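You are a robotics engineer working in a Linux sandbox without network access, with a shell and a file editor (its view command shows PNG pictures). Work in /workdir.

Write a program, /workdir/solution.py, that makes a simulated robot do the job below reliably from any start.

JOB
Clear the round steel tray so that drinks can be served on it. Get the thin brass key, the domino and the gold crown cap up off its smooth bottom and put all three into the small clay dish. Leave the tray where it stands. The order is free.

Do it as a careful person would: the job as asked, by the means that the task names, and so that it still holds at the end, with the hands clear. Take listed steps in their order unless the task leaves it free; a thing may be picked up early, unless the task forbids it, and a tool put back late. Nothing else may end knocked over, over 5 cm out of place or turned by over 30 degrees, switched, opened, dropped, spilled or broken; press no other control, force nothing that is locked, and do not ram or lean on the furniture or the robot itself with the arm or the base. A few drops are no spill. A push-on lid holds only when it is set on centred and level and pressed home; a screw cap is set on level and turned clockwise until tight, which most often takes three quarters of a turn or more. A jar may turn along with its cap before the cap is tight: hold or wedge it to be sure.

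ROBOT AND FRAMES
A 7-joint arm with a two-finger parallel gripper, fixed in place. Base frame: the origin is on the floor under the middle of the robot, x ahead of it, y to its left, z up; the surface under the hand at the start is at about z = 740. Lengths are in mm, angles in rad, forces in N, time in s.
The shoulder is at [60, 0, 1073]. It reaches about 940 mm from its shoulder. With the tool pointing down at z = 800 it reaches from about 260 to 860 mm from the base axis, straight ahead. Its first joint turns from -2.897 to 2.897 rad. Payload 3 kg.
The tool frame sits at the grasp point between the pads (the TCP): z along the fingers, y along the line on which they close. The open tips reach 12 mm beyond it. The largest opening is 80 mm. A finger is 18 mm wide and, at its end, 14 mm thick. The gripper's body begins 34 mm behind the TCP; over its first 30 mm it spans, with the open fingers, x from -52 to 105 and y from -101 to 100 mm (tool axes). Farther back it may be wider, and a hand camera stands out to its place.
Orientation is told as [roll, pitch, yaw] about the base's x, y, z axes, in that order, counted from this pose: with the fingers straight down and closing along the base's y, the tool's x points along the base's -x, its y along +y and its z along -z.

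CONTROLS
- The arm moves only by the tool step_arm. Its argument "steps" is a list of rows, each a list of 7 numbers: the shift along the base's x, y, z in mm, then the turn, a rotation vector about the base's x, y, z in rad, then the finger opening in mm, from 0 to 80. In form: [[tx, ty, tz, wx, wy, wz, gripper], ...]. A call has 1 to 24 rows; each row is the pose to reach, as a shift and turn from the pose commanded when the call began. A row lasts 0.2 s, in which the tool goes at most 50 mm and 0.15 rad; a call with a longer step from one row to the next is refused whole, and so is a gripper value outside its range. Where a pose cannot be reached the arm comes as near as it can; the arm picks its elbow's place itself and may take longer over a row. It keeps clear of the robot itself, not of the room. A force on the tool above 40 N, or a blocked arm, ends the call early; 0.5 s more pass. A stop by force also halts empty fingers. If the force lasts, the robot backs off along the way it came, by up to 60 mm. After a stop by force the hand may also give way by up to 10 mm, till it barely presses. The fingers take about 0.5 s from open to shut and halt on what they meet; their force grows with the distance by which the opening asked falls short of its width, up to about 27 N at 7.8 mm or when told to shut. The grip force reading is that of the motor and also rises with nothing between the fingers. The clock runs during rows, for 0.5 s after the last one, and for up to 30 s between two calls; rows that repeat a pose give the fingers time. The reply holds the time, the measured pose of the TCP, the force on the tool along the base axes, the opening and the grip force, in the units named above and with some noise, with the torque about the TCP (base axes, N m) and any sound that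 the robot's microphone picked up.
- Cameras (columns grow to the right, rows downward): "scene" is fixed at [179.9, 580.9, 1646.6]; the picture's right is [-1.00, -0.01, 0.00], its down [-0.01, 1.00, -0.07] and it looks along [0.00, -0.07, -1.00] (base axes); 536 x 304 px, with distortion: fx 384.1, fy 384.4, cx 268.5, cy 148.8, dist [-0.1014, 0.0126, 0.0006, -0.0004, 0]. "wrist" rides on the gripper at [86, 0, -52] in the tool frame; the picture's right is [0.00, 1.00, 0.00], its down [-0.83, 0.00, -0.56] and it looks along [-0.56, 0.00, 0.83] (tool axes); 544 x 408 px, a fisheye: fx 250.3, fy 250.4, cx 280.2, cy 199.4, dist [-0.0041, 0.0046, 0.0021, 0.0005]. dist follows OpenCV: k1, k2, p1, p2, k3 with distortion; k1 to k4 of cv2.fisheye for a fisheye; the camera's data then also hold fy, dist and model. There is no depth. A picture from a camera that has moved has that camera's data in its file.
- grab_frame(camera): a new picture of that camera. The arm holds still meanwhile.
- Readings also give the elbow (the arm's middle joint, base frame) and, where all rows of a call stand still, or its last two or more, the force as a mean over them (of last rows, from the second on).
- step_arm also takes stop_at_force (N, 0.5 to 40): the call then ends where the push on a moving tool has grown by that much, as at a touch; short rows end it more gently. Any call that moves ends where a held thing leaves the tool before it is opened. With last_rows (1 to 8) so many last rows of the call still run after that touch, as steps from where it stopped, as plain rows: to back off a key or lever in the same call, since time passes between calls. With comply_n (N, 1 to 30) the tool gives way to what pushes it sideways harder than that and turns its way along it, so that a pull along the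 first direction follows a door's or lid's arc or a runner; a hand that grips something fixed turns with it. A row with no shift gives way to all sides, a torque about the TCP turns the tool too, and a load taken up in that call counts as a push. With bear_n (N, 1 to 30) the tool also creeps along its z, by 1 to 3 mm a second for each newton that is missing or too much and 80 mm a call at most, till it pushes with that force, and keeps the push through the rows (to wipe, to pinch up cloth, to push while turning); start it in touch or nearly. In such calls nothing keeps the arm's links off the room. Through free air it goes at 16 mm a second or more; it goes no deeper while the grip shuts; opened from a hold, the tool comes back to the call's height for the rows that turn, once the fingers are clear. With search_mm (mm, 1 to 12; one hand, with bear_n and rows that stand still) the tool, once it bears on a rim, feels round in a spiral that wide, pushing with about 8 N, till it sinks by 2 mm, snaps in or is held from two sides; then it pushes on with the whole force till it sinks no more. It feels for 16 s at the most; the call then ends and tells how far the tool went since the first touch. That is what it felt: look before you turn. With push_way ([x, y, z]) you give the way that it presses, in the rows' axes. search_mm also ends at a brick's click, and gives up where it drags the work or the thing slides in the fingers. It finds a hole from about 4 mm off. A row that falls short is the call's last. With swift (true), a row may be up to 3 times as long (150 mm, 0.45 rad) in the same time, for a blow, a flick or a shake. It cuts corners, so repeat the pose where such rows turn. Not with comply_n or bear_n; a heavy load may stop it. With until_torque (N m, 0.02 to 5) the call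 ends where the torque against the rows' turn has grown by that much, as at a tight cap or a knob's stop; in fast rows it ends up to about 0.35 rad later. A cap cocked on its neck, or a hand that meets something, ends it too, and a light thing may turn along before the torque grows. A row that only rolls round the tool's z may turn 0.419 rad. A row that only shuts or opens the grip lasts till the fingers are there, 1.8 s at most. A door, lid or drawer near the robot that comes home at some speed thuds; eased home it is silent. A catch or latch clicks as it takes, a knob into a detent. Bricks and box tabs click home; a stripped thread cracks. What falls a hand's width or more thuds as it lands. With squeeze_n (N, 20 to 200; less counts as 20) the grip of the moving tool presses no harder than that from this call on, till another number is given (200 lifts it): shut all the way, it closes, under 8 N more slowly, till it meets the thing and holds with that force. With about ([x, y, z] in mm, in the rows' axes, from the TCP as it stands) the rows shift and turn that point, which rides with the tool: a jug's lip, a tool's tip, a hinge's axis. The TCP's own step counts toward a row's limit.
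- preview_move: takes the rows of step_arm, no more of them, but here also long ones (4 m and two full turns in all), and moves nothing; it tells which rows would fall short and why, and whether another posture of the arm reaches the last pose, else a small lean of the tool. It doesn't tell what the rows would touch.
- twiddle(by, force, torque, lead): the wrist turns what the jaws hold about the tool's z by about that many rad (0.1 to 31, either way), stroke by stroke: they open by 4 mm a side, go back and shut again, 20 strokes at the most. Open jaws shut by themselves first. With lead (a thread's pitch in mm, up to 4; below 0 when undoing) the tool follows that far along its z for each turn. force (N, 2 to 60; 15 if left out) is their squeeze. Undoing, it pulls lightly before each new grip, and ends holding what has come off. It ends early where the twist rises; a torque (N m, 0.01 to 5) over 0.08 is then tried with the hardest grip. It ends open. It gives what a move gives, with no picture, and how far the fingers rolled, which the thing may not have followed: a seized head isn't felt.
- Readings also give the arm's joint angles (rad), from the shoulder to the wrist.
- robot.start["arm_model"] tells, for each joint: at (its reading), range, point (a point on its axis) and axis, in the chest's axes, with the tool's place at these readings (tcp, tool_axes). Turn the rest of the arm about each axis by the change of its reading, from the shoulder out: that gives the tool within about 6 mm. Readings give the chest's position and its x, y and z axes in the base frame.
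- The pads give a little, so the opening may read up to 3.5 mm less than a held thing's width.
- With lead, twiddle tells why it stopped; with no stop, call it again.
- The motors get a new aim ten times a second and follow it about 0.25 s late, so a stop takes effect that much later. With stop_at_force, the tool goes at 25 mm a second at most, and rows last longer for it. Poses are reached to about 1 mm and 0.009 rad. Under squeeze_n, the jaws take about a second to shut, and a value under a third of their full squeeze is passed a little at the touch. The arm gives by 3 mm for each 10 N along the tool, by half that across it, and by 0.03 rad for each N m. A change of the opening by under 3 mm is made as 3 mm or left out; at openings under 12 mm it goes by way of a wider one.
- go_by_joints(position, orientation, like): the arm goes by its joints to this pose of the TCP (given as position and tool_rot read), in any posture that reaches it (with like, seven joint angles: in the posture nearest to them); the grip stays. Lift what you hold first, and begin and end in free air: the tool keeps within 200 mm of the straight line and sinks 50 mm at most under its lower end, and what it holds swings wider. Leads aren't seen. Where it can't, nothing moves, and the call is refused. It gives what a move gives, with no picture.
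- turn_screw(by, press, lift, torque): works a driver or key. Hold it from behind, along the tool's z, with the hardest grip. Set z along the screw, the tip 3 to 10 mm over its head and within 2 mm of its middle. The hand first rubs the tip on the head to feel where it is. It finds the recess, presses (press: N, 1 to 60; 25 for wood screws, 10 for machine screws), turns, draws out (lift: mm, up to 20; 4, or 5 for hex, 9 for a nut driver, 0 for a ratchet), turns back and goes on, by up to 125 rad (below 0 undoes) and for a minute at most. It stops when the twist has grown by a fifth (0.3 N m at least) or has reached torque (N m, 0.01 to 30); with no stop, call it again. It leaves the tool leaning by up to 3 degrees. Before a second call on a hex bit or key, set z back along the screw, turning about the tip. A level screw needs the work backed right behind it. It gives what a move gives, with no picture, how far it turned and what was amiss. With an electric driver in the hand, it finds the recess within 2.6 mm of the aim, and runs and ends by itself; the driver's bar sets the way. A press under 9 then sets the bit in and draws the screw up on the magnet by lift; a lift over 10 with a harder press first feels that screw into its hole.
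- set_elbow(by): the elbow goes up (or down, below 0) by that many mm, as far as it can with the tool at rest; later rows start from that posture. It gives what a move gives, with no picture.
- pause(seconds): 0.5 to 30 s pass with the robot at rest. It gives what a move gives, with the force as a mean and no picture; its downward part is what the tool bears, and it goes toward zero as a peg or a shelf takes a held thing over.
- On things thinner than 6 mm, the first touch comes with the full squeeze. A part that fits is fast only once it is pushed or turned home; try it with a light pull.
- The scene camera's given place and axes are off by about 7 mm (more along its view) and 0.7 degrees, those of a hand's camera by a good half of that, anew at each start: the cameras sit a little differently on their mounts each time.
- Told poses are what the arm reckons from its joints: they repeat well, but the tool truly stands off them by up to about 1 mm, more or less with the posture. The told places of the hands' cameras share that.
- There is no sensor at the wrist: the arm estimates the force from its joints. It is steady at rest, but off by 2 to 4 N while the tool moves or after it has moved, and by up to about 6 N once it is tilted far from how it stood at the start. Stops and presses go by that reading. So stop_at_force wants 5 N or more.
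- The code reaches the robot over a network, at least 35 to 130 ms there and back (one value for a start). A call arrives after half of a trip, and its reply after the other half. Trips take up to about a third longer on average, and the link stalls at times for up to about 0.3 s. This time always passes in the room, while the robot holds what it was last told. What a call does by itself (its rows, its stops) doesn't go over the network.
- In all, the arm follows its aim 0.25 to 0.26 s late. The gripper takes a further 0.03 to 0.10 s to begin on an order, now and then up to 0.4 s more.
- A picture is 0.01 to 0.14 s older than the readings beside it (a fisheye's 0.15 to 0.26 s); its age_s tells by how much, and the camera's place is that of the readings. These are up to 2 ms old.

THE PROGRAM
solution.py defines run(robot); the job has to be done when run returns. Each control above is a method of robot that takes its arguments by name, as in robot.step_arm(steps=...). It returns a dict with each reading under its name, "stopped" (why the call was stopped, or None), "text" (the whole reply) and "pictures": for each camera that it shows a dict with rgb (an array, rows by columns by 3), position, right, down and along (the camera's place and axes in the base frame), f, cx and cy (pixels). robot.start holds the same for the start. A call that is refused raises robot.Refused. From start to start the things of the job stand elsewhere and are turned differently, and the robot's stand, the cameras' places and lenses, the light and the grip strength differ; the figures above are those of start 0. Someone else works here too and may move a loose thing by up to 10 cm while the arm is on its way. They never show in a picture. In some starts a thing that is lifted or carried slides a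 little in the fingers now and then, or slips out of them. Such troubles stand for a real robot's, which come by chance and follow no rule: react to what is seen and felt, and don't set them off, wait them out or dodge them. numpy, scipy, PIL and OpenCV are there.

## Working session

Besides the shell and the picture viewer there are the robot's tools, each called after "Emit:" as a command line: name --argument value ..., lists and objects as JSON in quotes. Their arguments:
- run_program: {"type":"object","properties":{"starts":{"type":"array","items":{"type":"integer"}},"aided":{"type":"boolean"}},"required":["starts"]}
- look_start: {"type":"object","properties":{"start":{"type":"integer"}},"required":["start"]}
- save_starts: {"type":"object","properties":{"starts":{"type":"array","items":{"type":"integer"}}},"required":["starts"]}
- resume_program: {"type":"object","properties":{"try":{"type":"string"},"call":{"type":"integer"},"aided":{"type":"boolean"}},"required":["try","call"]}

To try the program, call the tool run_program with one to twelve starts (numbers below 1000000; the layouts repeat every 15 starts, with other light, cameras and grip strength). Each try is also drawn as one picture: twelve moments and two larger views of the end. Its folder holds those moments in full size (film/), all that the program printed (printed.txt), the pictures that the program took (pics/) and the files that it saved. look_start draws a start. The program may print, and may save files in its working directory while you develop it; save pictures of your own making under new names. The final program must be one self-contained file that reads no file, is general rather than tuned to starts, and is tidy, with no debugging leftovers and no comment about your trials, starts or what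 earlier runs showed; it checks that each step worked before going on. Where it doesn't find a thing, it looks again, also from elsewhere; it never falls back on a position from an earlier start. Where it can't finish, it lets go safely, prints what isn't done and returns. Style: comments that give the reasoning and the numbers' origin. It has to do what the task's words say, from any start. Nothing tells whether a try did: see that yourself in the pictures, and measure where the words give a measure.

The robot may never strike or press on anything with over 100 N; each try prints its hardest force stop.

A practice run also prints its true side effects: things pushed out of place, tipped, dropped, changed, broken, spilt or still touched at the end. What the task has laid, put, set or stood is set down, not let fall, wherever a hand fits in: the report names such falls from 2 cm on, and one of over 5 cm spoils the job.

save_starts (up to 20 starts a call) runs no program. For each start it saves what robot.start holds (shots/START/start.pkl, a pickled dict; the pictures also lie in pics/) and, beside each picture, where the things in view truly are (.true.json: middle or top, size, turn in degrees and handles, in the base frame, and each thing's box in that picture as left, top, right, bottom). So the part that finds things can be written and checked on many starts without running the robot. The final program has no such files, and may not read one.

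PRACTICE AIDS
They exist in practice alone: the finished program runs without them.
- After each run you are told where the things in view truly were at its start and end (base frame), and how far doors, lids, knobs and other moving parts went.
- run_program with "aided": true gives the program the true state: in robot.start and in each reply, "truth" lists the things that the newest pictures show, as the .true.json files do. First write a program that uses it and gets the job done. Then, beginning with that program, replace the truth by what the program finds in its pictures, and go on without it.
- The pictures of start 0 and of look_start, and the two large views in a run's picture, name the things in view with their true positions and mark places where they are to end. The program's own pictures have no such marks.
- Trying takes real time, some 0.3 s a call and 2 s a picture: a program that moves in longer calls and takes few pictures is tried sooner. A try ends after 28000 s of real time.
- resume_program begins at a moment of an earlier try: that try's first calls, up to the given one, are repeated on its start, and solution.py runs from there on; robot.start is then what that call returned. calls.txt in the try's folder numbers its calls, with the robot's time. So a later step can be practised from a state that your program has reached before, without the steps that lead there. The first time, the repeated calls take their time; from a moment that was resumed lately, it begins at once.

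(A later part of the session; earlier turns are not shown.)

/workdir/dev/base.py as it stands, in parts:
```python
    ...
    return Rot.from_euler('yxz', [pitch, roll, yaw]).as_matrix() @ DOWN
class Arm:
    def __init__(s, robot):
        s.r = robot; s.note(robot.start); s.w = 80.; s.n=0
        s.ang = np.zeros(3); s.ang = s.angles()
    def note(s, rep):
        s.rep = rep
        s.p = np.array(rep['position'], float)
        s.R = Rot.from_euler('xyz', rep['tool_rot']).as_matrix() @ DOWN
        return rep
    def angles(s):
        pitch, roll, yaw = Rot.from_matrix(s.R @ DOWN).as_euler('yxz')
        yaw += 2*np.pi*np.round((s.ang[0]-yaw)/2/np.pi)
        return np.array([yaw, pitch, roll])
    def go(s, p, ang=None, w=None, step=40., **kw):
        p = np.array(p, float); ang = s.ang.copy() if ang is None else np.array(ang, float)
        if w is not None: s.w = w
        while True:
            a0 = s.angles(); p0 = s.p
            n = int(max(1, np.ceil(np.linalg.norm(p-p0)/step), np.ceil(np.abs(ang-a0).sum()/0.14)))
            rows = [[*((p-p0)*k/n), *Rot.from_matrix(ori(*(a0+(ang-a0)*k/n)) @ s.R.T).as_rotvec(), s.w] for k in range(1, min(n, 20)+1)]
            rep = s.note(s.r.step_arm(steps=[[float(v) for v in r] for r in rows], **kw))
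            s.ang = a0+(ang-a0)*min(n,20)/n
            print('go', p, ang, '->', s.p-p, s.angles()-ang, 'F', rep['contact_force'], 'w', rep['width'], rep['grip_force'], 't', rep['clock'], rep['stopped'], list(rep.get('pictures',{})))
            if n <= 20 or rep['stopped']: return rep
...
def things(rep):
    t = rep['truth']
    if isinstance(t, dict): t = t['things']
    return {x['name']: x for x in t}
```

Emit:
run_program --starts '[0]' --aided true

```text
start 0: the program ran to its end; ended at 30 s after 30 calls; force stops 0; side effects: none; picture: runs/003_start0/film.png
truly, at the start (base frame, mm): domino middle [167.0, 701.0, 749.0], turned 45.0 degrees; small clay dish middle [318.0, 429.0, 757.0], turned -106.0 degrees; crown cap middle [252.0, 688.0, 748.0], turned 45.0 degrees; door key middle [210.0, 617.0, 745.0], turned 45.0 degrees; round tray middle [202.0, 666.0, 763.0], turned 45.0 degrees
truly, at the end (base frame, mm): domino middle [167.0, 701.0, 749.0], turned 45.0 degrees; small clay dish middle [316.0, 431.0, 757.0], turned -106.0 degrees; crown cap middle [253.0, 688.0, 748.0], turned 45.0 degrees; door key middle [327.0, 439.0, 747.0], turned 44.0 degrees; round tray middle [203.0, 666.0, 763.0], turned 45.0 degrees
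[5.236, -1.571]
chest position: [0.1, 0.2, 1073.0]
chest axes: [[1.0, 0.0, 0.0], [0.0, 1.0, 0.0], [0.0, 0.0, 1.0]]
stopped in row 10: the force on the tool changed by as much as was asked; the commanded pose now lies on the row's line, as far along as the tool got
clock: 18.6
position: [200.7, 608.4, 756.8]
tool_rot: [0.002, 0.004, -2.355]
contact_force: [-1.1, 0.1, 0.4]
mean force: [-0.96, -0.08, 0.79]
torque: [-0.15, 0.05, 0.06]
width: 40.0
grip_force: 0.0
joint angles: [0.998, 0.773, 0.344, 1.869, -0.454, 0.574, -2.292]
elbow: [186.0, 246.9, 1245.1]
chest position: [0.1, 0.2, 1073.0]
chest axes: [[1.0, 0.0, 0.0], [0.0, 1.0, 0.0], [0.0, 0.0, 1.0]]
grip 0 -> [200.7 608.4 756.8] F [-1.3, 0.2, -0.1] w 22.0 27.3 t 19.8 None
clock: 19.8
position: [200.7, 608.4, 756.8]
tool_rot: [0.002, 0.004, -2.355]
contact_force: [-1.3, 0.2, -0.1]
mean force: [-1.3, 0.12, 0.12]
torque: [-0.16, 0.1, 0.07]
width: 22.0
grip_force: 27.3
joint angles: [0.997, 0.773, 0.344, 1.869, -0.454, 0.574, -2.292]
elbow: [186.0, 246.9, 1245.1]
joints allow a turn about the tool's z of: [5.236, -1.571]
chest position: [0.1, 0.2, 1073.0]
chest axes: [[1.0, 0.0, 0.0], [0.0, 1.0, 0.0], [0.0, 0.0, 1.0]]
go [200.7 608.4 811.8] [3.927 0.    0.   ] -> [ 0.1 -0.3 -0.1] [ 0.001 -0.    -0.005] F [-0.8, 0.6, -0.8] w 22.0 27.2 t 21.2 None []
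go [318.  429.  811.7] [3.927 0.    0.   ] -> [-0.4 -0.1  0.3] [ 0.003 -0.002 -0.004] F [-1.8, -0.5, 0.1] w 22.0 27.0 t 23.0 None []
go [318. 429. 752.] [3.927 0.    0.   ] -> [0.5 0.1 6.9] [-0.005  0.004  0.004] F [-1.7, 0.2, -1.2] w 22.0 27.6 t 27.7 stopped in row 20: the force on the tool changed by as much as was asked; the commanded pose now lies on the row's line, as far along as the tool got []
clock: 27.7
position: [318.5, 429.1, 758.9]
tool_rot: [0.004, 0.004, -2.361]
contact_force: [-1.7, 0.2, -1.2]
torque: [-0.14, -0.07, 0.01]
width: 22.0
grip_force: 27.6
joint angles: [0.658, 0.534, 0.298, 2.33, -0.492, 0.332, -2.536]
elbow: [226.1, 158.9, 1305.0]
joints allow a turn about the tool's z of: [5.76, -1.571]
chest position: [0.1, 0.2, 1073.0]
chest axes: [[1.0, 0.0, 0.0], [0.0, 1.0, 0.0], [0.0, 0.0, 1.0]]
stopped in row 20: the force on the tool changed by as much as was asked; the commanded pose now lies on the row's line, as far along as the tool got
grip 35 -> [318.7 429.1 758.9] F [-1.2, 0.0, -1.0] w 34.9 0.0 t 28.8 None
go [318.7 429.1 838.9] [ 3.927 -0.    -0.   ] -> [ 0.1 -0.6 -0.2] [ 0.003 -0.005  0.003] F [-1.2, 0.7, -1.1] w 34.9 0.0 t 29.8 None []
```

```bash
cd /workdir; ls runs/003_start0 runs/003_start0/*/ | head -80; grep -E "^go|^grip" runs/003_start0/printed.txt | cut -c1-170 | head -12; cat > dev/mont.py <<'E'
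import sys, pickle, glob, numpy as np, cv2
out=sys.argv[1]; cols=int(sys.argv[2]); ims=[]
for f in sys.argv[3:]:
    d=pickle.load(open(f,'rb'))
    for k,v in d['pictures'].items():
        im=cv2.resize(v['rgb'][:,:,::-1].copy(),(544,408)); cv2.putText(im,f.split('/')[-2][-8:]+' '+f.split('/')[-1][:-4],(5,400),0,0.6,(0,255,0),2); ims.append(im)
while len(ims)%cols: ims.append(ims[0]*0)
cv2.imwrite(out,np.vstack([np.hstack(ims[i:i+cols]) for i in range(0,len(ims),cols)]))
E
python3 dev/mont.py m.png 3 runs/003_start0/v*.pkl
```

```text
runs/003_start0:
calls.txt
film
film.png
pics
printed.txt
solution.py
v01_high.pkl
v02_mid.pkl
v03_domino.pkl
v04_cap.pkl
v05_key.pkl
v06_scene.pkl
v07_pre.pkl
v08_pre2.pkl
v09_down.pkl
v10_shut.pkl
v11_lift.pkl
v12_dish.pkl
v13_rel.pkl
v14_up.pkl

runs/003_start0/film/:
00_0s.png
01_0s.png
02_8s.png
03_8s.png
04_13s.png
05_13s.png
06_19s.png
07_19s.png
08_28s.png
09_28s.png
10_30s.png
11_30s.png

runs/003_start0/pics/:
000_scene.json
000_scene.png
000_wrist.json
000_wrist.png
004_wrist.json
004_wrist.png
006_wrist.json
006_wrist.png
008_wrist.json
008_wrist.png
010_wrist.json
010_wrist.png
012_wrist.json
012_wrist.png
013_scene.json
013_scene.png
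015_wrist.json
015_wrist.png
017_wrist.json
017_wrist.png
021_wrist.json
021_wrist.png
023_wrist.json
023_wrist.png
025_wrist.json
025_wrist.png
027_wrist.json
027_wrist.png
031_wrist.json
031_wrist.png
033_wrist.json
033_wrist.png
go [172.487 614.956 968.615] [4.188 0.4   0.   ] -> [ 70.513 -90.256  27.585] [-1.649 -0.156  0.004] F [-0.4, -0.1, 0.0] w 79.9 0.1 t 4.5 None []
go [172.487 614.956 968.615] [4.188 0.4   0.   ] -> [-0.387 -0.456 -0.415] [-0.003 -0.002 -0.001] F [0.1, -0.3, -1.2] w 79.9 0.1 t 7.7 None []
grip_force: 0.1
go [172.487 614.956 848.615] [4.188 0.4   0.   ] -> [-0.587  0.144 -0.115] [ 0.006 -0.002 -0.004] F [-0.8, -0.5, -1.1] w 79.9 0.1 t 8.9 None []
go [125.308 659.308 798.615] [3.927 0.4   0.   ] -> [ 0.392  0.092 -0.215] [0.    0.003 0.   ] F [-0.2, -1.6, -1.3] w 79.9 0.0 t 10.2 None []
go [210.308 646.308 798.615] [3.927 0.4   0.   ] -> [ 0.092 -0.608  0.685] [-0.001  0.003 -0.002] F [-0.7, -1.2, -1.1] w 79.9 0.2 t 11.4 None []
go [168.308 575.308 798.615] [3.927 0.4   0.   ] -> [ 0.892  0.192 -0.215] [-0.003  0.001  0.004] F [0.8, -0.8, -0.3] w 79.9 0.1 t 12.6 None []
go [200.809 607.809 800.   ] [3.927 0.    0.   ] -> [-0.409 -0.209  0.5  ] [-0.001 -0.009 -0.002] F [-2.0, 0.6, -0.5] w 40.0 0.1 t 13.9 None []
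go [200.809 607.809 770.   ] [3.927 0.    0.   ] -> [-0.309  0.491 -0.2  ] [0.    0.002 0.003] F [-1.9, -0.7, -0.1] w 40.0 0.0 t 15.0 None []
go [200.809 607.809 750.   ] [3.927 0.    0.   ] -> [0.091 0.491 6.8  ] [0.001 0.004 0.   ] F [-1.1, -0.3, 1.4] w 40.0 0.1 t 17.5 stopped in row 10: the force on the tool
grip_force: 0.1
grip_force: 0.0
```

View /workdir/m.png

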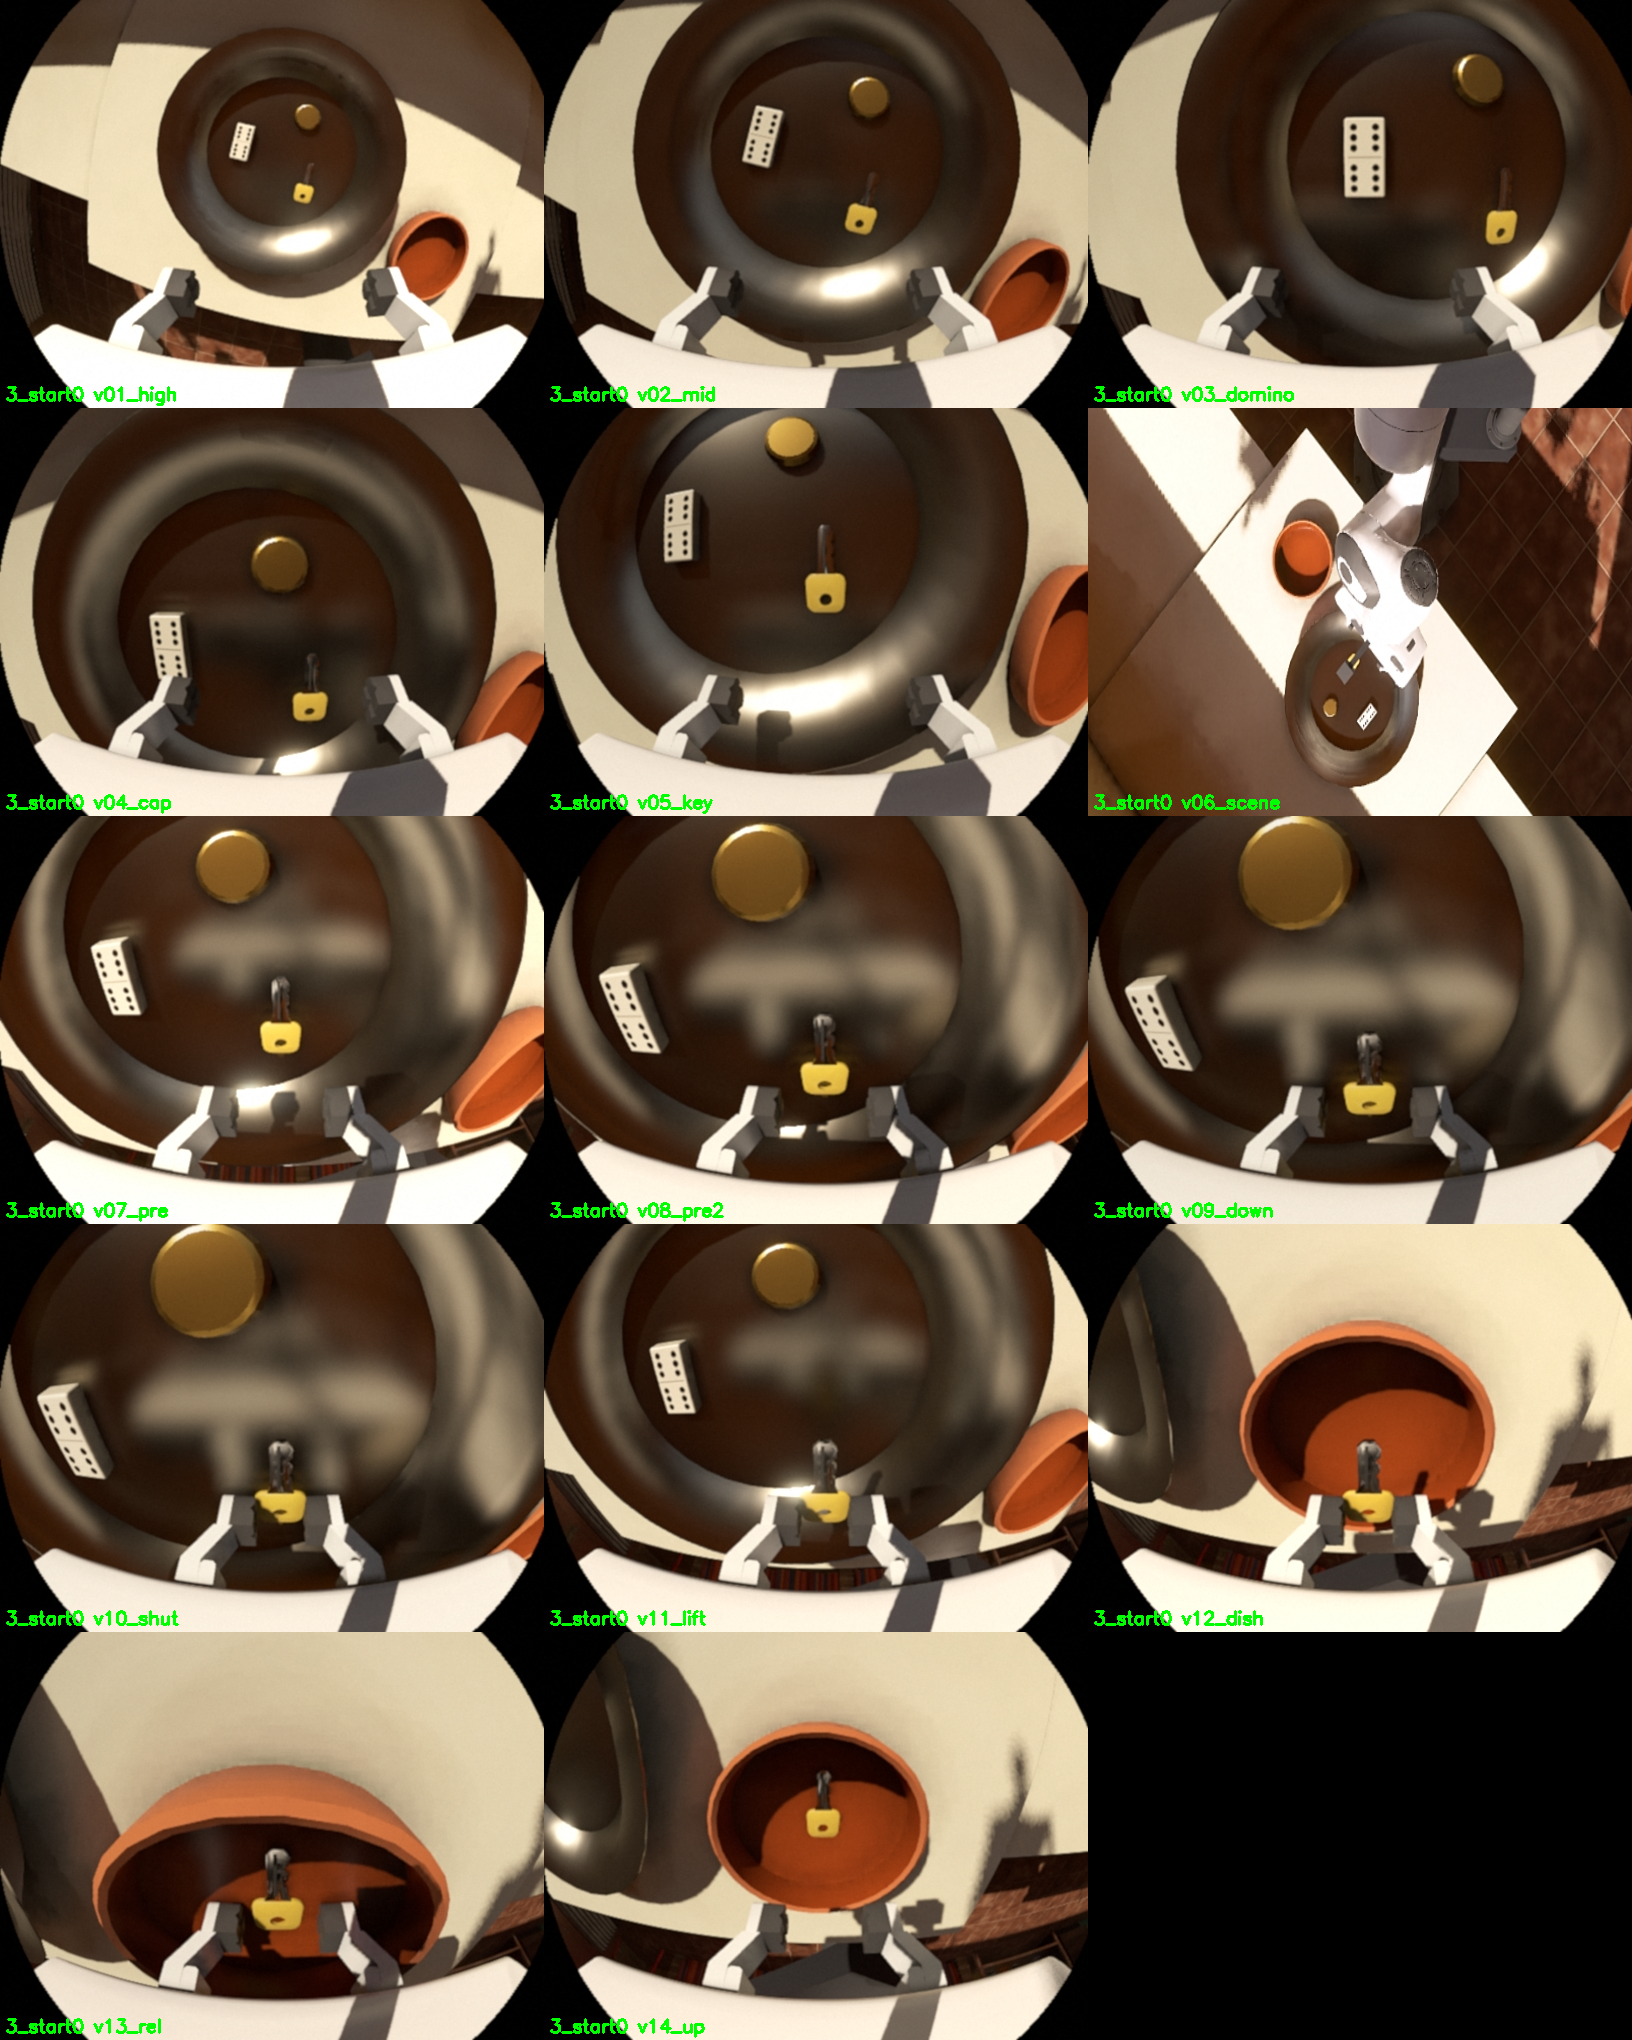

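```bash
cd /workdir; cat > dev/geo.py <<'E'
import numpy as np, cv2, pickle
np.set_printoptions(suppress=True, precision=2, linewidth=160)
def project(pic, P):
    d = np.asarray(P, float) - pic['position']
    x, y, z = d @ pic['right'], d @ pic['down'], d @ pic['along']
    k = pic['dist']
    if pic['model'] == 'fisheye':
        r = np.hypot(x, y) + 1e-9; t = np.arctan2(r, z); t2 = t*t
        s = t*(1+t2*(k[0]+t2*(k[1]+t2*(k[2]+t2*k[3]))))/r
        u, v = x*s, y*s
    else:
        x, y = x/z, y/z; r2 = x*x+y*y
        s = 1+r2*(k[0]+r2*(k[1]+r2*k[4]))
        u = x*s+2*k[2]*x*y+k[3]*(r2+2*x*x); v = y*s+k[2]*(r2+2*y*y)+2*k[3]*x*y
    return np.stack([pic['cx']+pic['f']*u, pic['cy']+pic['fy']*v], -1)
def ortho(pic, c, half, z, res):
    g = np.arange(-half, half+res/2, res)
    X, Y = np.meshgrid(c[0]+g, c[1]+g)
    uv = project(pic, np.stack([X, Y, np.full_like(X, z)], -1)).astype(np.float32)
    return cv2.remap(pic['rgb'], uv[...,0], uv[...,1], cv2.INTER_CUBIC)
def load(f):
    d = pickle.load(open(f,'rb')); pic = list(d['pictures'].values())[0]
    return d, pic
E
python3 - <<'E'
import sys; sys.path.insert(0,'/workdir/dev')
from geo import *
import glob
fs=sorted(glob.glob('runs/003_start0/v*.pkl'))
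for f in fs:
    d,p=load(f); print(f[-14:], d.keys() if f==fs[0] else '', [(t['name'][-4:],t['centre']) for t in d['truth']])
ims=[]
for i,z,c,h,res in [(0,786,(202,666),165,0.6),(1,786,(202,666),165,0.6),(0,744,(202,666),110,.4),(1,744,(202,666),110,.4),(4,746,(210,617),44,.16),(3,752,(252,688),44,.16)]:
    d,p=load(fs[i]); o=ortho(p,c,h,z,res)[:,:,::-1].copy(); o=(255*(o/255.)**0.6).astype(np.uint8)
    n=o.shape[0]//2
    for r in ([142.5,150] if h>150 else [80,90] if h>100 else [16.5]): cv2.circle(o,(n,n),int(r/res),(0,255,0),1)
    cv2.drawMarker(o,(n,n),(0,255,0))
    ims.append(o[:550,:550])
cv2.imwrite('m.png',np.vstack([np.hstack(ims[:3]),np.hstack(ims[3:])]))
E
```

```text
0/v01_high.pkl dict_keys(['stopped', 'text', 'taken', 'truth', 'pictures', 'p', 'R', 'width']) [('mino', [167.0, 701.0, 749.0]), ('dish', [318.0, 429.0, 757.0]), (' cap', [252.0, 688.0, 748.0]), (' key', [210.0, 617.0, 745.0]), ('tray', [202.0, 666.0, 763.0])]
t0/v02_mid.pkl  [('mino', [167.0, 701.0, 749.0]), ('dish', [318.0, 429.0, 757.0]), (' cap', [252.0, 688.0, 748.0]), (' key', [210.0, 617.0, 745.0]), ('tray', [202.0, 666.0, 763.0])]
v03_domino.pkl  [('mino', [167.0, 701.0, 749.0]), ('dish', [318.0, 429.0, 757.0]), (' cap', [252.0, 688.0, 748.0]), (' key', [210.0, 617.0, 745.0]), ('tray', [202.0, 666.0, 763.0])]
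t0/v04_cap.pkl  [('mino', [167.0, 701.0, 749.0]), ('dish', [318.0, 429.0, 757.0]), (' cap', [252.0, 688.0, 748.0]), (' key', [210.0, 617.0, 745.0]), ('tray', [202.0, 666.0, 763.0])]
t0/v05_key.pkl  [('mino', [167.0, 701.0, 749.0]), ('dish', [318.0, 429.0, 757.0]), (' cap', [252.0, 688.0, 748.0]), (' key', [210.0, 617.0, 745.0]), ('tray', [202.0, 666.0, 763.0])]
/v06_scene.pkl  [('mino', [167.0, 701.0, 749.0]), ('dish', [318.0, 429.0, 757.0]), (' cap', [252.0, 688.0, 748.0]), (' key', [210.0, 617.0, 745.0]), ('tray', [202.0, 666.0, 763.0])]
t0/v07_pre.pkl  [('mino', [167.0, 701.0, 749.0]), ('dish', [318.0, 429.0, 757.0]), (' cap', [252.0, 688.0, 748.0]), (' key', [210.0, 617.0, 745.0]), ('tray', [202.0, 666.0, 763.0])]
0/v08_pre2.pkl  [('mino', [167.0, 701.0, 749.0]), ('dish', [318.0, 429.0, 757.0]), (' cap', [252.0, 688.0, 748.0]), (' key', [210.0, 617.0, 745.0]), ('tray', [202.0, 666.0, 763.0])]
0/v09_down.pkl  [('mino', [167.0, 701.0, 749.0]), ('dish', [318.0, 429.0, 757.0]), (' cap', [252.0, 688.0, 748.0]), (' key', [210.0, 617.0, 745.0]), ('tray', [202.0, 666.0, 763.0])]
0/v10_shut.pkl  [('mino', [167.0, 701.0, 749.0]), ('dish', [318.0, 429.0, 757.0]), (' cap', [253.0, 688.0, 748.0]), (' key', [209.0, 617.0, 745.0]), ('tray', [203.0, 666.0, 763.0])]
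0/v11_lift.pkl  [('mino', [167.0, 701.0, 749.0]), ('dish', [318.0, 429.0, 757.0]), (' cap', [253.0, 688.0, 748.0]), (' key', [209.0, 617.0, 800.0]), ('tray', [203.0, 666.0, 763.0])]
0/v12_dish.pkl  [('mino', [167.0, 701.0, 749.0]), ('dish', [318.0, 429.0, 757.0]), (' cap', [253.0, 688.0, 748.0]), (' key', [326.0, 438.0, 800.0]), ('tray', [203.0, 666.0, 763.0])]
t0/v13_rel.pkl  [('mino', [167.0, 701.0, 749.0]), ('dish', [316.0, 431.0, 757.0]), (' cap', [253.0, 688.0, 748.0]), (' key', [327.0, 439.0, 747.0]), ('tray', [203.0, 666.0, 763.0])]
rt0/v14_up.pkl  [('mino', [167.0, 701.0, 749.0]), ('dish', [316.0, 431.0, 757.0]), (' cap', [253.0, 688.0, 748.0]), (' key', [327.0, 439.0, 747.0]), ('tray', [203.0, 666.0, 763.0])]
```

View /workdir/m.png

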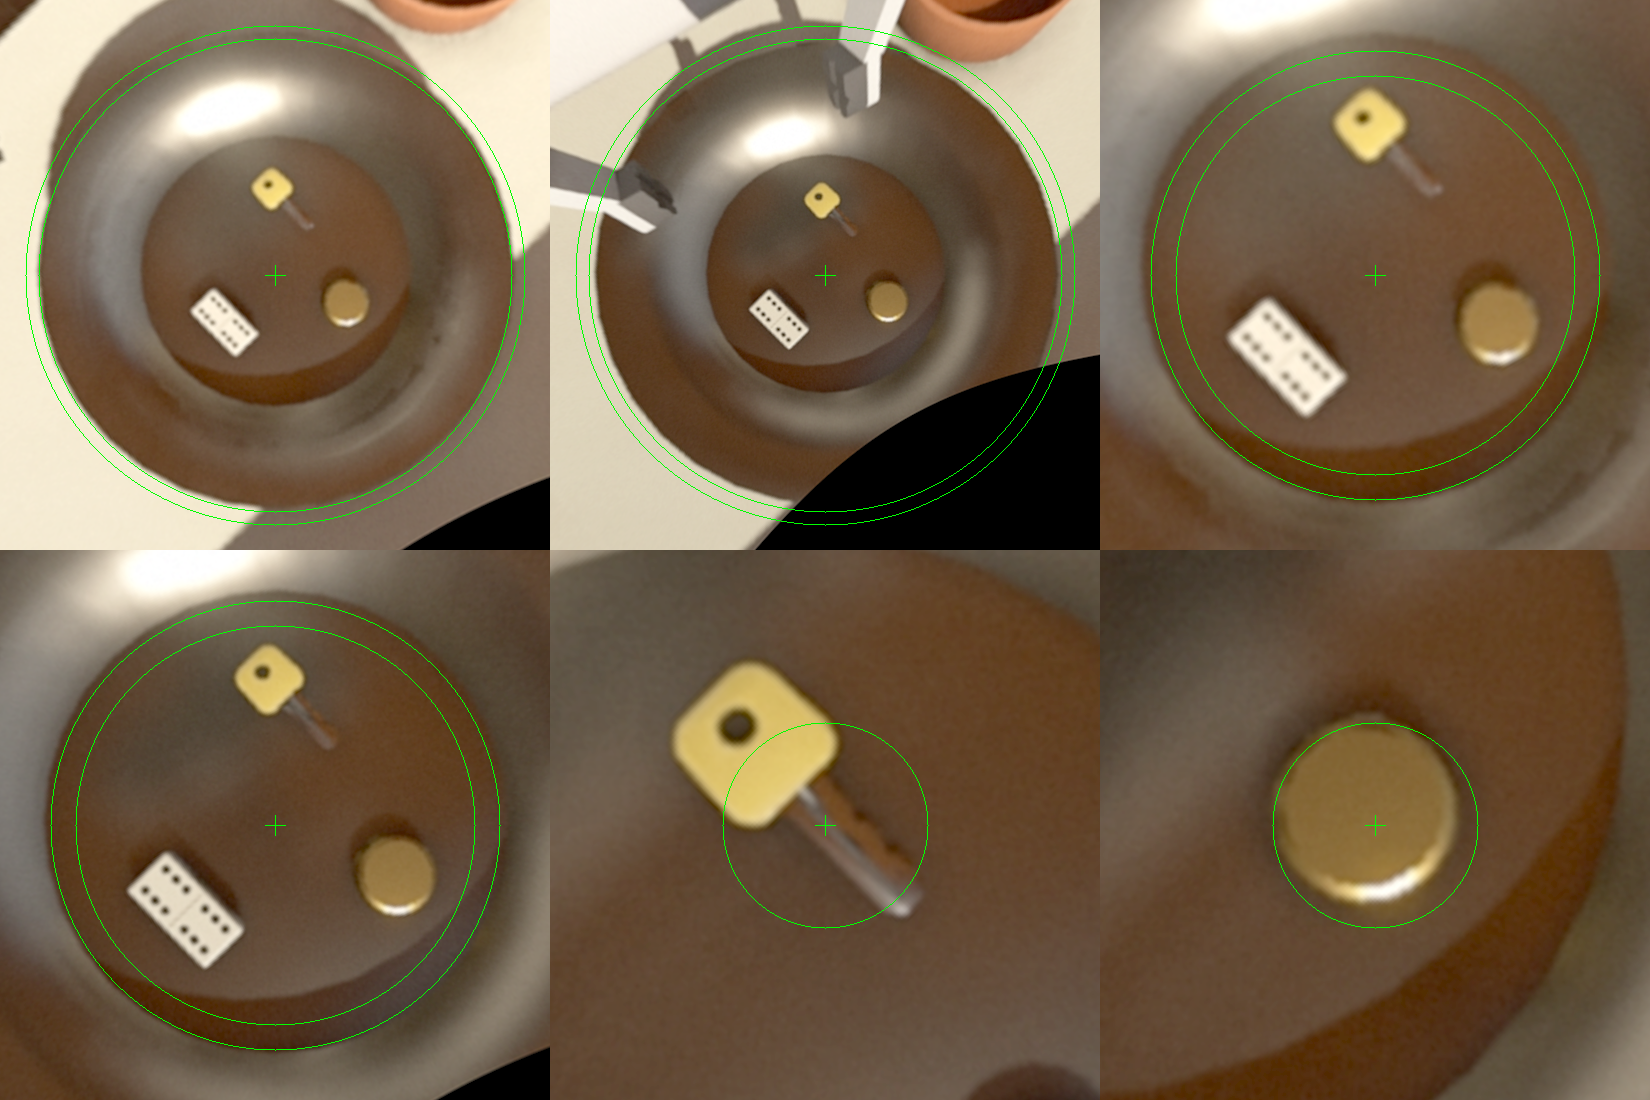

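```bash
cd /workdir; python3 - <<'E'
import sys; sys.path.insert(0,'/workdir/dev')
from geo import *
d=pickle.load(open('shots/0/start.pkl','rb')); p=d['pictures']['scene']
o=ortho(p,(150,500),400,740,1.0)
dd,pp=load('runs/003_start0/v01_high.pkl'); o2=ortho(pp,(150,500),400,740,1.0)
for im in (o,o2):
    g=cv2.cvtColor(im,cv2.COLOR_RGB2GRAY)
    for x in (0,50,100,150,200):
        col=g[:,x+250]; i=np.argmax(col>170); print(x,i+100,end=' | ')
    print()
E
```

```text
0 504 | 50 454 | 100 404 | 150 353 | 200 303 | 
0 288 | 50 460 | 100 409 | 150 100 | 200 100 | 
```

```bash
cd /workdir; sed -i "s/^            print('go'/            if s.verbose: print('go'/; s/^class Arm:/class Arm:\n    verbose=False/" dev/base.py; cat dev/base.py > solution.py; cat >> solution.py <<'E'
def run(robot):
    a = Arm(robot)
    c = np.array([202,666,0.])
    u = np.array([.7071,.7071,0])
    e = np.array([20,489,0.])
    ang=[np.radians(45),0,0]
    a.go([*(e-25*u)[:2],800],ang,0)
    a.go([*(e+25*u)[:2],765]); a.go([*(e+25*u)[:2],745],step=2,stop_at_force=6); print('table', a.p, a.rep['stopped'] is not None); tz=a.p[2]-12
    a.go(a.p+[0,0,15]); a.go([*(e-30*u)[:2],a.p[2]]); a.go([*(e-30*u)[:2],742])
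    a.go([*(e+0*u)[:2],742],step=2,stop_at_force=6); print('edge', a.p, (a.p-e)@u, a.rep['stopped'] is not None)
    e = np.array([*(a.p+9*u)[:2],0])
    a.go(a.p-10*u); a.go(a.p+[0,0,40])
    for pitch in [0,10,20,30,40]:
        t=np.radians(pitch); s=34*np.sin(t)+13.5*np.cos(t)
        q=e-s*u
        a.go([q[0],q[1],775],[np.radians(45),t,0]); a.go([q[0],q[1],750],step=10,stop_at_force=8)
        a.go([q[0],q[1],690],step=3,stop_at_force=6)
        print('pitch',pitch,a.angles(),a.p,'body below TCP',a.p[2]-tz,a.rep['stopped'] is not None,a.rep['contact_force'],a.rep['torque'])
        a.go([q[0],q[1],775])
    for yaw,sg in [(135,1),(-45,-1)]:
      for pitch,roll in [(0,0.5),(0,10),(20,5),(20,12)]:
        q=e-40*u; an=np.radians([yaw,pitch,sg*roll])
        a.go([q[0],q[1],785],an); a.go([q[0],q[1],755],step=10,stop_at_force=8)
        a.go([q[0],q[1],690],step=3,stop_at_force=6)
        print('yaw',yaw,'pitch',pitch,'roll',roll,a.angles(),a.p,'body below TCP',a.p[2]-tz,a.rep['stopped'] is not None,a.rep['contact_force'],a.rep['torque'])
        a.go([q[0],q[1],785])
    a.go(a.p+[0,0,60],[np.radians(45),0,0])
    for b,yaw in [(225,45),(315,135)]:
        v=np.array([np.cos(np.radians(b)),np.sin(np.radians(b)),0])
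        for r in [70,85,90,95,100,105,110,115,120,125,130,135,140,150]:
            q=c+(r-9)*v
            a.go([q[0],q[1],806],[np.radians(yaw),0,0])
            a.go([q[0],q[1],745],step=3,stop_at_force=5)
            print('tray',b,r,round(a.p[2]-12,1),a.rep['stopped'] is not None,a.rep['contact_force'],things(a.rep).get('round tray',{}).get('centre'))
            a.go([q[0],q[1],806])
    a.go([318,429,806],[np.radians(135),0,0])
    v=np.array([.7071,-.7071,0])
    for r in [20,40,46,50,54,58,62,66]:
        q=np.array([318,429,0])+(r-9)*v
        a.go([q[0],q[1],795]); a.go([q[0],q[1],745],step=3,stop_at_force=5)
        print('dish',r,round(a.p[2]-12,1),a.rep['stopped'] is not None,a.rep['contact_force'])
        a.go([q[0],q[1],795])
    print(robot.preview_move(steps=[[300,300,0,0,0,0,0]]))
    print(robot.preview_move(steps=[[30,30,0,0,0,0,0]]))
E
```

```text
(no output)
```

Emit:
run_program --starts '[0]' --aided true

```text
start 0: the program ran to its end; ended at 297 s after 175 calls; force stops 1, the hardest at 40 N; side effects: none; picture: runs/004_start0/film.png
truly, at the start (base frame, mm): domino middle [167.0, 701.0, 749.0], turned 45.0 degrees; small clay dish middle [318.0, 429.0, 757.0], turned -106.0 degrees; crown cap middle [252.0, 688.0, 748.0], turned 45.0 degrees; door key middle [210.0, 617.0, 745.0], turned 45.0 degrees; round tray middle [202.0, 666.0, 763.0], turned 45.0 degrees
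truly, at the end (base frame, mm): domino middle [197.0, 669.0, 749.0], turned 45.0 degrees; small clay dish middle [318.0, 429.0, 757.0], turned -105.0 degrees; crown cap middle [282.0, 656.0, 748.0], turned 45.0 degrees; door key middle [185.0, 608.0, 745.0], turned 67.0 degrees; round tray middle [232.0, 634.0, 763.0], turned 45.0 degrees
 True [-2.2, -1.2, 0.7] [219.0, 648.0, 763.0]
tray 315 125 751.3 True [-2.0, -0.9, -0.6] [220.0, 646.0, 763.0]
tray 315 130 747.3 True [-1.8, -0.4, -0.6] [225.0, 641.0, 763.0]
tray 315 135 744.7 True [-2.7, 0.4, -1.1] [228.0, 638.0, 763.0]
tray 315 140 750.7 True [-1.3, 0.3, -0.7] [230.0, 636.0, 763.0]
tray 315 150 760.8 True [-1.1, -1.0, 0.1] [232.0, 634.0, 763.0]
dish 20 746.6 True [-1.1, 0.5, -1.7]
dish 40 746.5 True [-0.3, -1.3, -0.7]
dish 46 746.5 True [-1.7, -0.9, -1.0]
dish 50 746.5 True [-1.1, -0.4, -0.4]
dish 54 746.6 True [-0.8, -1.3, 1.7]
dish 58 769.1 True [-0.4, 0.5, -0.5]
dish 62 775.5 True [-1.4, -1.2, 0.3]
dish 66 775.3 True [-1.5, -1.9, -1.8]
{'stopped': None, 'text': 'would fall short: row 1 (row 1: the arm is stretched; short by 108.0 mm and 0.0 rad; no clear posture reaches the last pose from here)', 'would fall short': 'row 1 (row 1: the arm is stretched; short by 108.0 mm and 0.0 rad; no clear posture reaches the last pose from here)', 'truth': [{'name': 'domino', 'centre': [197.0, 669.0, 749.0], 'size': [44.0, 22.0, 10.0], 'yaw': 45.0, 'tilt': 0, 'foot_top_z': [744.0, 754.0]}, {'name': 'small clay dish', 'centre': [318.0, 429.0, 757.0], 'size': [136.0, 138.0, 35.0], 'yaw': -105.0, 'tilt': 0, 'foot_top_z': [740.0, 775.0]}, {'name': 'crown cap', 'centre': [282.0, 656.0, 748.0], 'size': [33.0, 34.0, 8.0], 'yaw': 45.0, 'tilt': 0, 'foot_top_z': [744.0, 752.0]}, {'name': 'door key', 'centre': [185.0, 608.0, 745.0],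 'size': [50.0, 23.0, 2.0], 'yaw': 67.0, 'tilt': 0, 'foot_top_z': [744.0, 746.0]}, {'name': 'round tray', 'centre': [232.0, 634.0, 763.0], 'size': [300.0, 285.0, 46.0], 'yaw': 45.0, 'tilt': 0, 'foot_top_z': [740.0, 786.0]}], 'pictures': {}}
{'stopped': None, 'text': 'every row is in reach', 'every row is in reach': '', 'truth': [{'name': 'domino', 'centre': [197.0, 669.0, 749.0], 'size': [44.0, 22.0, 10.0], 'yaw': 45.0, 'tilt': 0, 'foot_top_z': [744.0, 754.0]}, {'name': 'small clay dish', 'centre': [318.0, 429.0, 757.0], 'size': [136.0, 138.0, 35.0], 'yaw': -105.0, 'tilt': 0, 'foot_top_z': [740.0, 775.0]}, {'name': 'crown cap', 'centre': [282.0, 656.0, 748.0], 'size': [33.0, 34.0, 8.0], 'yaw': 45.0, 'tilt': 0, 'foot_top_z': [744.0, 752.0]}, {'name': 'door key', 'centre': [185.0, 608.0, 745.0], 'size': [50.0, 23.0, 2.0], 'yaw': 67.0, 'tilt': 0, 'foot_top_z': [744.0, 746.0]}, {'name': 'round tray', 'centre': [232.0, 634.0, 763.0], 'size': [300.0, 285.0, 46.0], 'yaw': 45.0, 'tilt': 0, 'foot_top_z': [740.0, 786.0]}], 'pictures': {}}
```

```bash
cd /workdir; grep -v "^{" runs/004_start0/printed.txt | cut -c1-200; grep -n -i "force" runs/004_start0/calls.txt | grep -v stop_at | head -5; head -5 runs/004_start0/calls.txt | cut -c1-250
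```

```text
table [ 38.3 506.5 752.5] True
edge [  9.5 478.2 742.4] -15.061230000000007 True
pitch 0 [ 0.789 -0.002  0.002] [  6.5 475.3 706.5] body below TCP -34.0 True [-1.1, 1.4, -0.7] [-0.17, 0.08, 0.13]
pitch 10 [0.78  0.169 0.002] [  3.1 471.1 709. ] body below TCP -31.5 True [-1.0, -0.5, 0.1] [-0.06, 0.17, 0.16]
pitch 20 [0.784 0.345 0.004] [ -1.2 467.2 715.4] body below TCP -25.100000000000023 True [-2.1, 1.3, 1.7] [-0.25, -0.09, 0.22]
pitch 30 [ 0.78   0.52  -0.002] [ -4.5 464.6 727. ] body below TCP -13.5 True [-1.5, 2.3, -0.2] [-0.26, 0.01, 0.21]
pitch 40 [0.786 0.692 0.002] [ -7.  462.4 738.5] body below TCP -2.0 True [-2.7, 0.8, -0.3] [-0.23, -0.12, 0.22]
yaw 135 pitch 0 roll 0.5 [2.351 0.    0.005] [-11.8 456.9 706.6] body below TCP -33.89999999999998 True [-0.7, -1.0, 0.5] [-0.08, 0.17, 0.24]
yaw 135 pitch 0 roll 10 [ 2.355 -0.003  0.173] [-12.7 456.9 722.2] body below TCP -18.299999999999955 True [-2.1, -0.2, 0.4] [0.08, -0.1, 0.15]
yaw 135 pitch 20 roll 5 [2.354 0.343 0.075] [-13.  456.8 719.4] body below TCP -21.100000000000023 True [-0.7, -0.4, 0.3] [0.03, 0.04, 0.12]
yaw 135 pitch 20 roll 12 [2.355 0.351 0.202] [-12.5 456.8 731.4] body below TCP -9.100000000000023 True [-1.7, -0.4, 1.4] [-0.05, -0.18, 0.15]
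yaw -45 pitch 0 roll 0.5 [-0.759  0.006 -0.011] [-12.3 456.5 774.6] body below TCP 34.10000000000002 True [-1.6, 0.6, -1.1] [-0.14, 0.02, 0.15]
yaw -45 pitch 0 roll 10 [-0.788 -0.003 -0.171] [-12.5 456.4 722.1] body below TCP -18.399999999999977 True [-4.8, -9.3, 14.7] [1.33, -1.11, -0.18]
yaw -45 pitch 20 roll 5 [-0.787  0.346 -0.084] [-12.9 457.  720.8] body below TCP -19.700000000000045 True [-0.8, 0.8, -1.0] [-0.05, 0.0, 0.11]
yaw -45 pitch 20 roll 12 [-0.788  0.347 -0.203] [-11.9 456.4 731.2] body below TCP -9.299999999999955 True [-1.2, 1.1, -2.1] [-0.16, 0.06, 0.08]
tray 225 70 746.9 True [-1.6, -1.3, -0.8] [202.0, 666.0, 763.0]
tray 225 85 746.9 True [-0.5, 0.2, -0.9] [202.0, 666.0, 763.0]
tray 225 90 746.7 True [-1.2, -0.3, -0.6] [202.0, 666.0, 763.0]
tray 225 95 744.6 True [-0.3, -0.7, 0.0] [202.0, 666.0, 763.0]
tray 225 100 752.0 True [-0.7, -0.6, -1.4] [202.0, 666.0, 763.0]
tray 225 105 759.0 True [-1.1, -0.9, 0.2] [202.0, 666.0, 763.0]
tray 225 110 764.5 True [-1.1, 0.0, -0.4] [201.0, 665.0, 763.0]
tray 225 115 770.9 True [-1.9, -0.5, -0.6] [201.0, 665.0, 763.0]
tray 225 120 777.3 True [-0.8, 0.1, 0.1] [201.0, 665.0, 763.0]
tray 225 125 779.7 True [-1.4, -1.1, 0.4] [201.0, 665.0, 763.0]
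tray 225 130 781.4 True [0.0, -1.1, -0.1] [201.0, 665.0, 763.0]
tray 225 135 782.9 True [-1.9, -1.4, 1.9] [201.0, 665.0, 763.0]
tray 225 140 784.6 True [-1.0, -1.1, 2.2] [201.0, 665.0, 763.0]
tray 225 150 786.5 True [-1.3, -0.6, 0.1] [201.0, 665.0, 763.0]
tray 315 70 744.5 True [-1.4, 0.2, -0.9] [201.0, 665.0, 763.0]
tray 315 85 744.4 True [-1.5, -0.7, -1.1] [201.0, 665.0, 763.0]
tray 315 90 744.7 True [-2.4, -1.1, 0.0] [201.0, 665.0, 763.0]
tray 315 95 744.5 True [-1.2, -0.1, -0.7] [201.0, 665.0, 763.0]
tray 315 100 744.6 True [-1.0, -1.1, -0.7] [204.0, 662.0, 763.0]
tray 315 105 744.6 True [-3.0, 0.2, 0.5] [208.0, 659.0, 763.0]
tray 315 110 749.2 True [-2.1, -0.5, 0.5] [210.0, 657.0, 763.0]
tray 315 115 744.5 True [-2.2, -0.6, -0.2] [216.0, 651.0, 763.0]
tray 315 120 744.7 True [-2.2, -1.2, 0.7] [219.0, 648.0, 763.0]
tray 315 125 751.3 True [-2.0, -0.9, -0.6] [220.0, 646.0, 763.0]
tray 315 130 747.3 True [-1.8, -0.4, -0.6] [225.0, 641.0, 763.0]
tray 315 135 744.7 True [-2.7, 0.4, -1.1] [228.0, 638.0, 763.0]
tray 315 140 750.7 True [-1.3, 0.3, -0.7] [230.0, 636.0, 763.0]
tray 315 150 760.8 True [-1.1, -1.0, 0.1] [232.0, 634.0, 763.0]
dish 20 746.6 True [-1.1, 0.5, -1.7]
dish 40 746.5 True [-0.3, -1.3, -0.7]
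dish 46 746.5 True [-1.7, -0.9, -1.0]
dish 50 746.5 True [-1.1, -0.4, -0.4]
dish 54 746.6 True [-0.8, -1.3, 1.7]
dish 58 769.1 True [-0.4, 0.5, -0.5]
dish 62 775.5 True [-1.4, -1.2, 0.3]
dish 66 775.3 True [-1.5, -1.9, -1.8]
1 2.7 s step_arm
2 3.7 s step_arm
3 6.0 s step_arm
4 6.8 s step_arm
5 7.9 s step_arm
```

View /workdir/runs/004_start0/film.png

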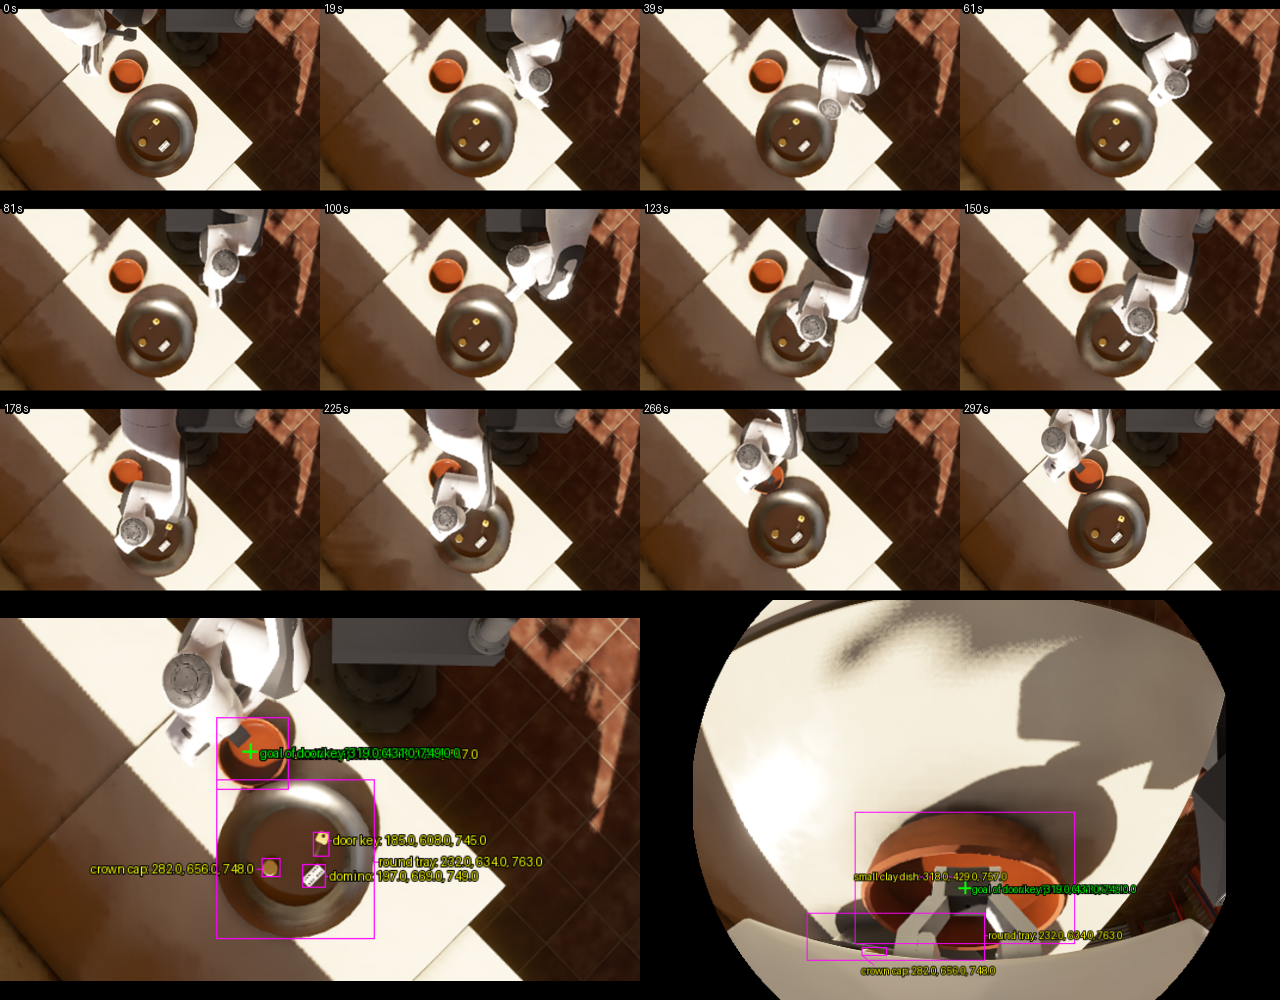

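```bash
cd /workdir; python3 - <<'E'
import sys; sys.path.insert(0,'/workdir/dev')
from geo import *
ims=[]
for s in [14,8,2,12,0,13]:
    d=pickle.load(open(f'shots/{s}/start.pkl','rb')); p=d['pictures']['scene']
    t=np.array(d['position']); 
    uv=project(p,t+[0,0,50]); im=p['rgb'][:,:,::-1]
    M=np.array([[4,0,240-4*uv[0]],[0,4,240-4*uv[1]]]); o=cv2.warpAffine(im,M,(480,480),flags=cv2.INTER_CUBIC)
    for q,c in [((52,0,46),(0,0,255)),((-86,0,52),(0,255,0)),((0,88,34),(255,0,0)),((0,-88,34),(255,0,0))]:
        w=M@np.array([*project(p,t+q),1]); cv2.circle(o,(int(w[0]),int(w[1])),4,c,1)
    ims.append(o)
cv2.imwrite('m.png',np.vstack([np.hstack(ims[:3]),np.hstack(ims[3:])]))
E
```

```text
(no output)
```

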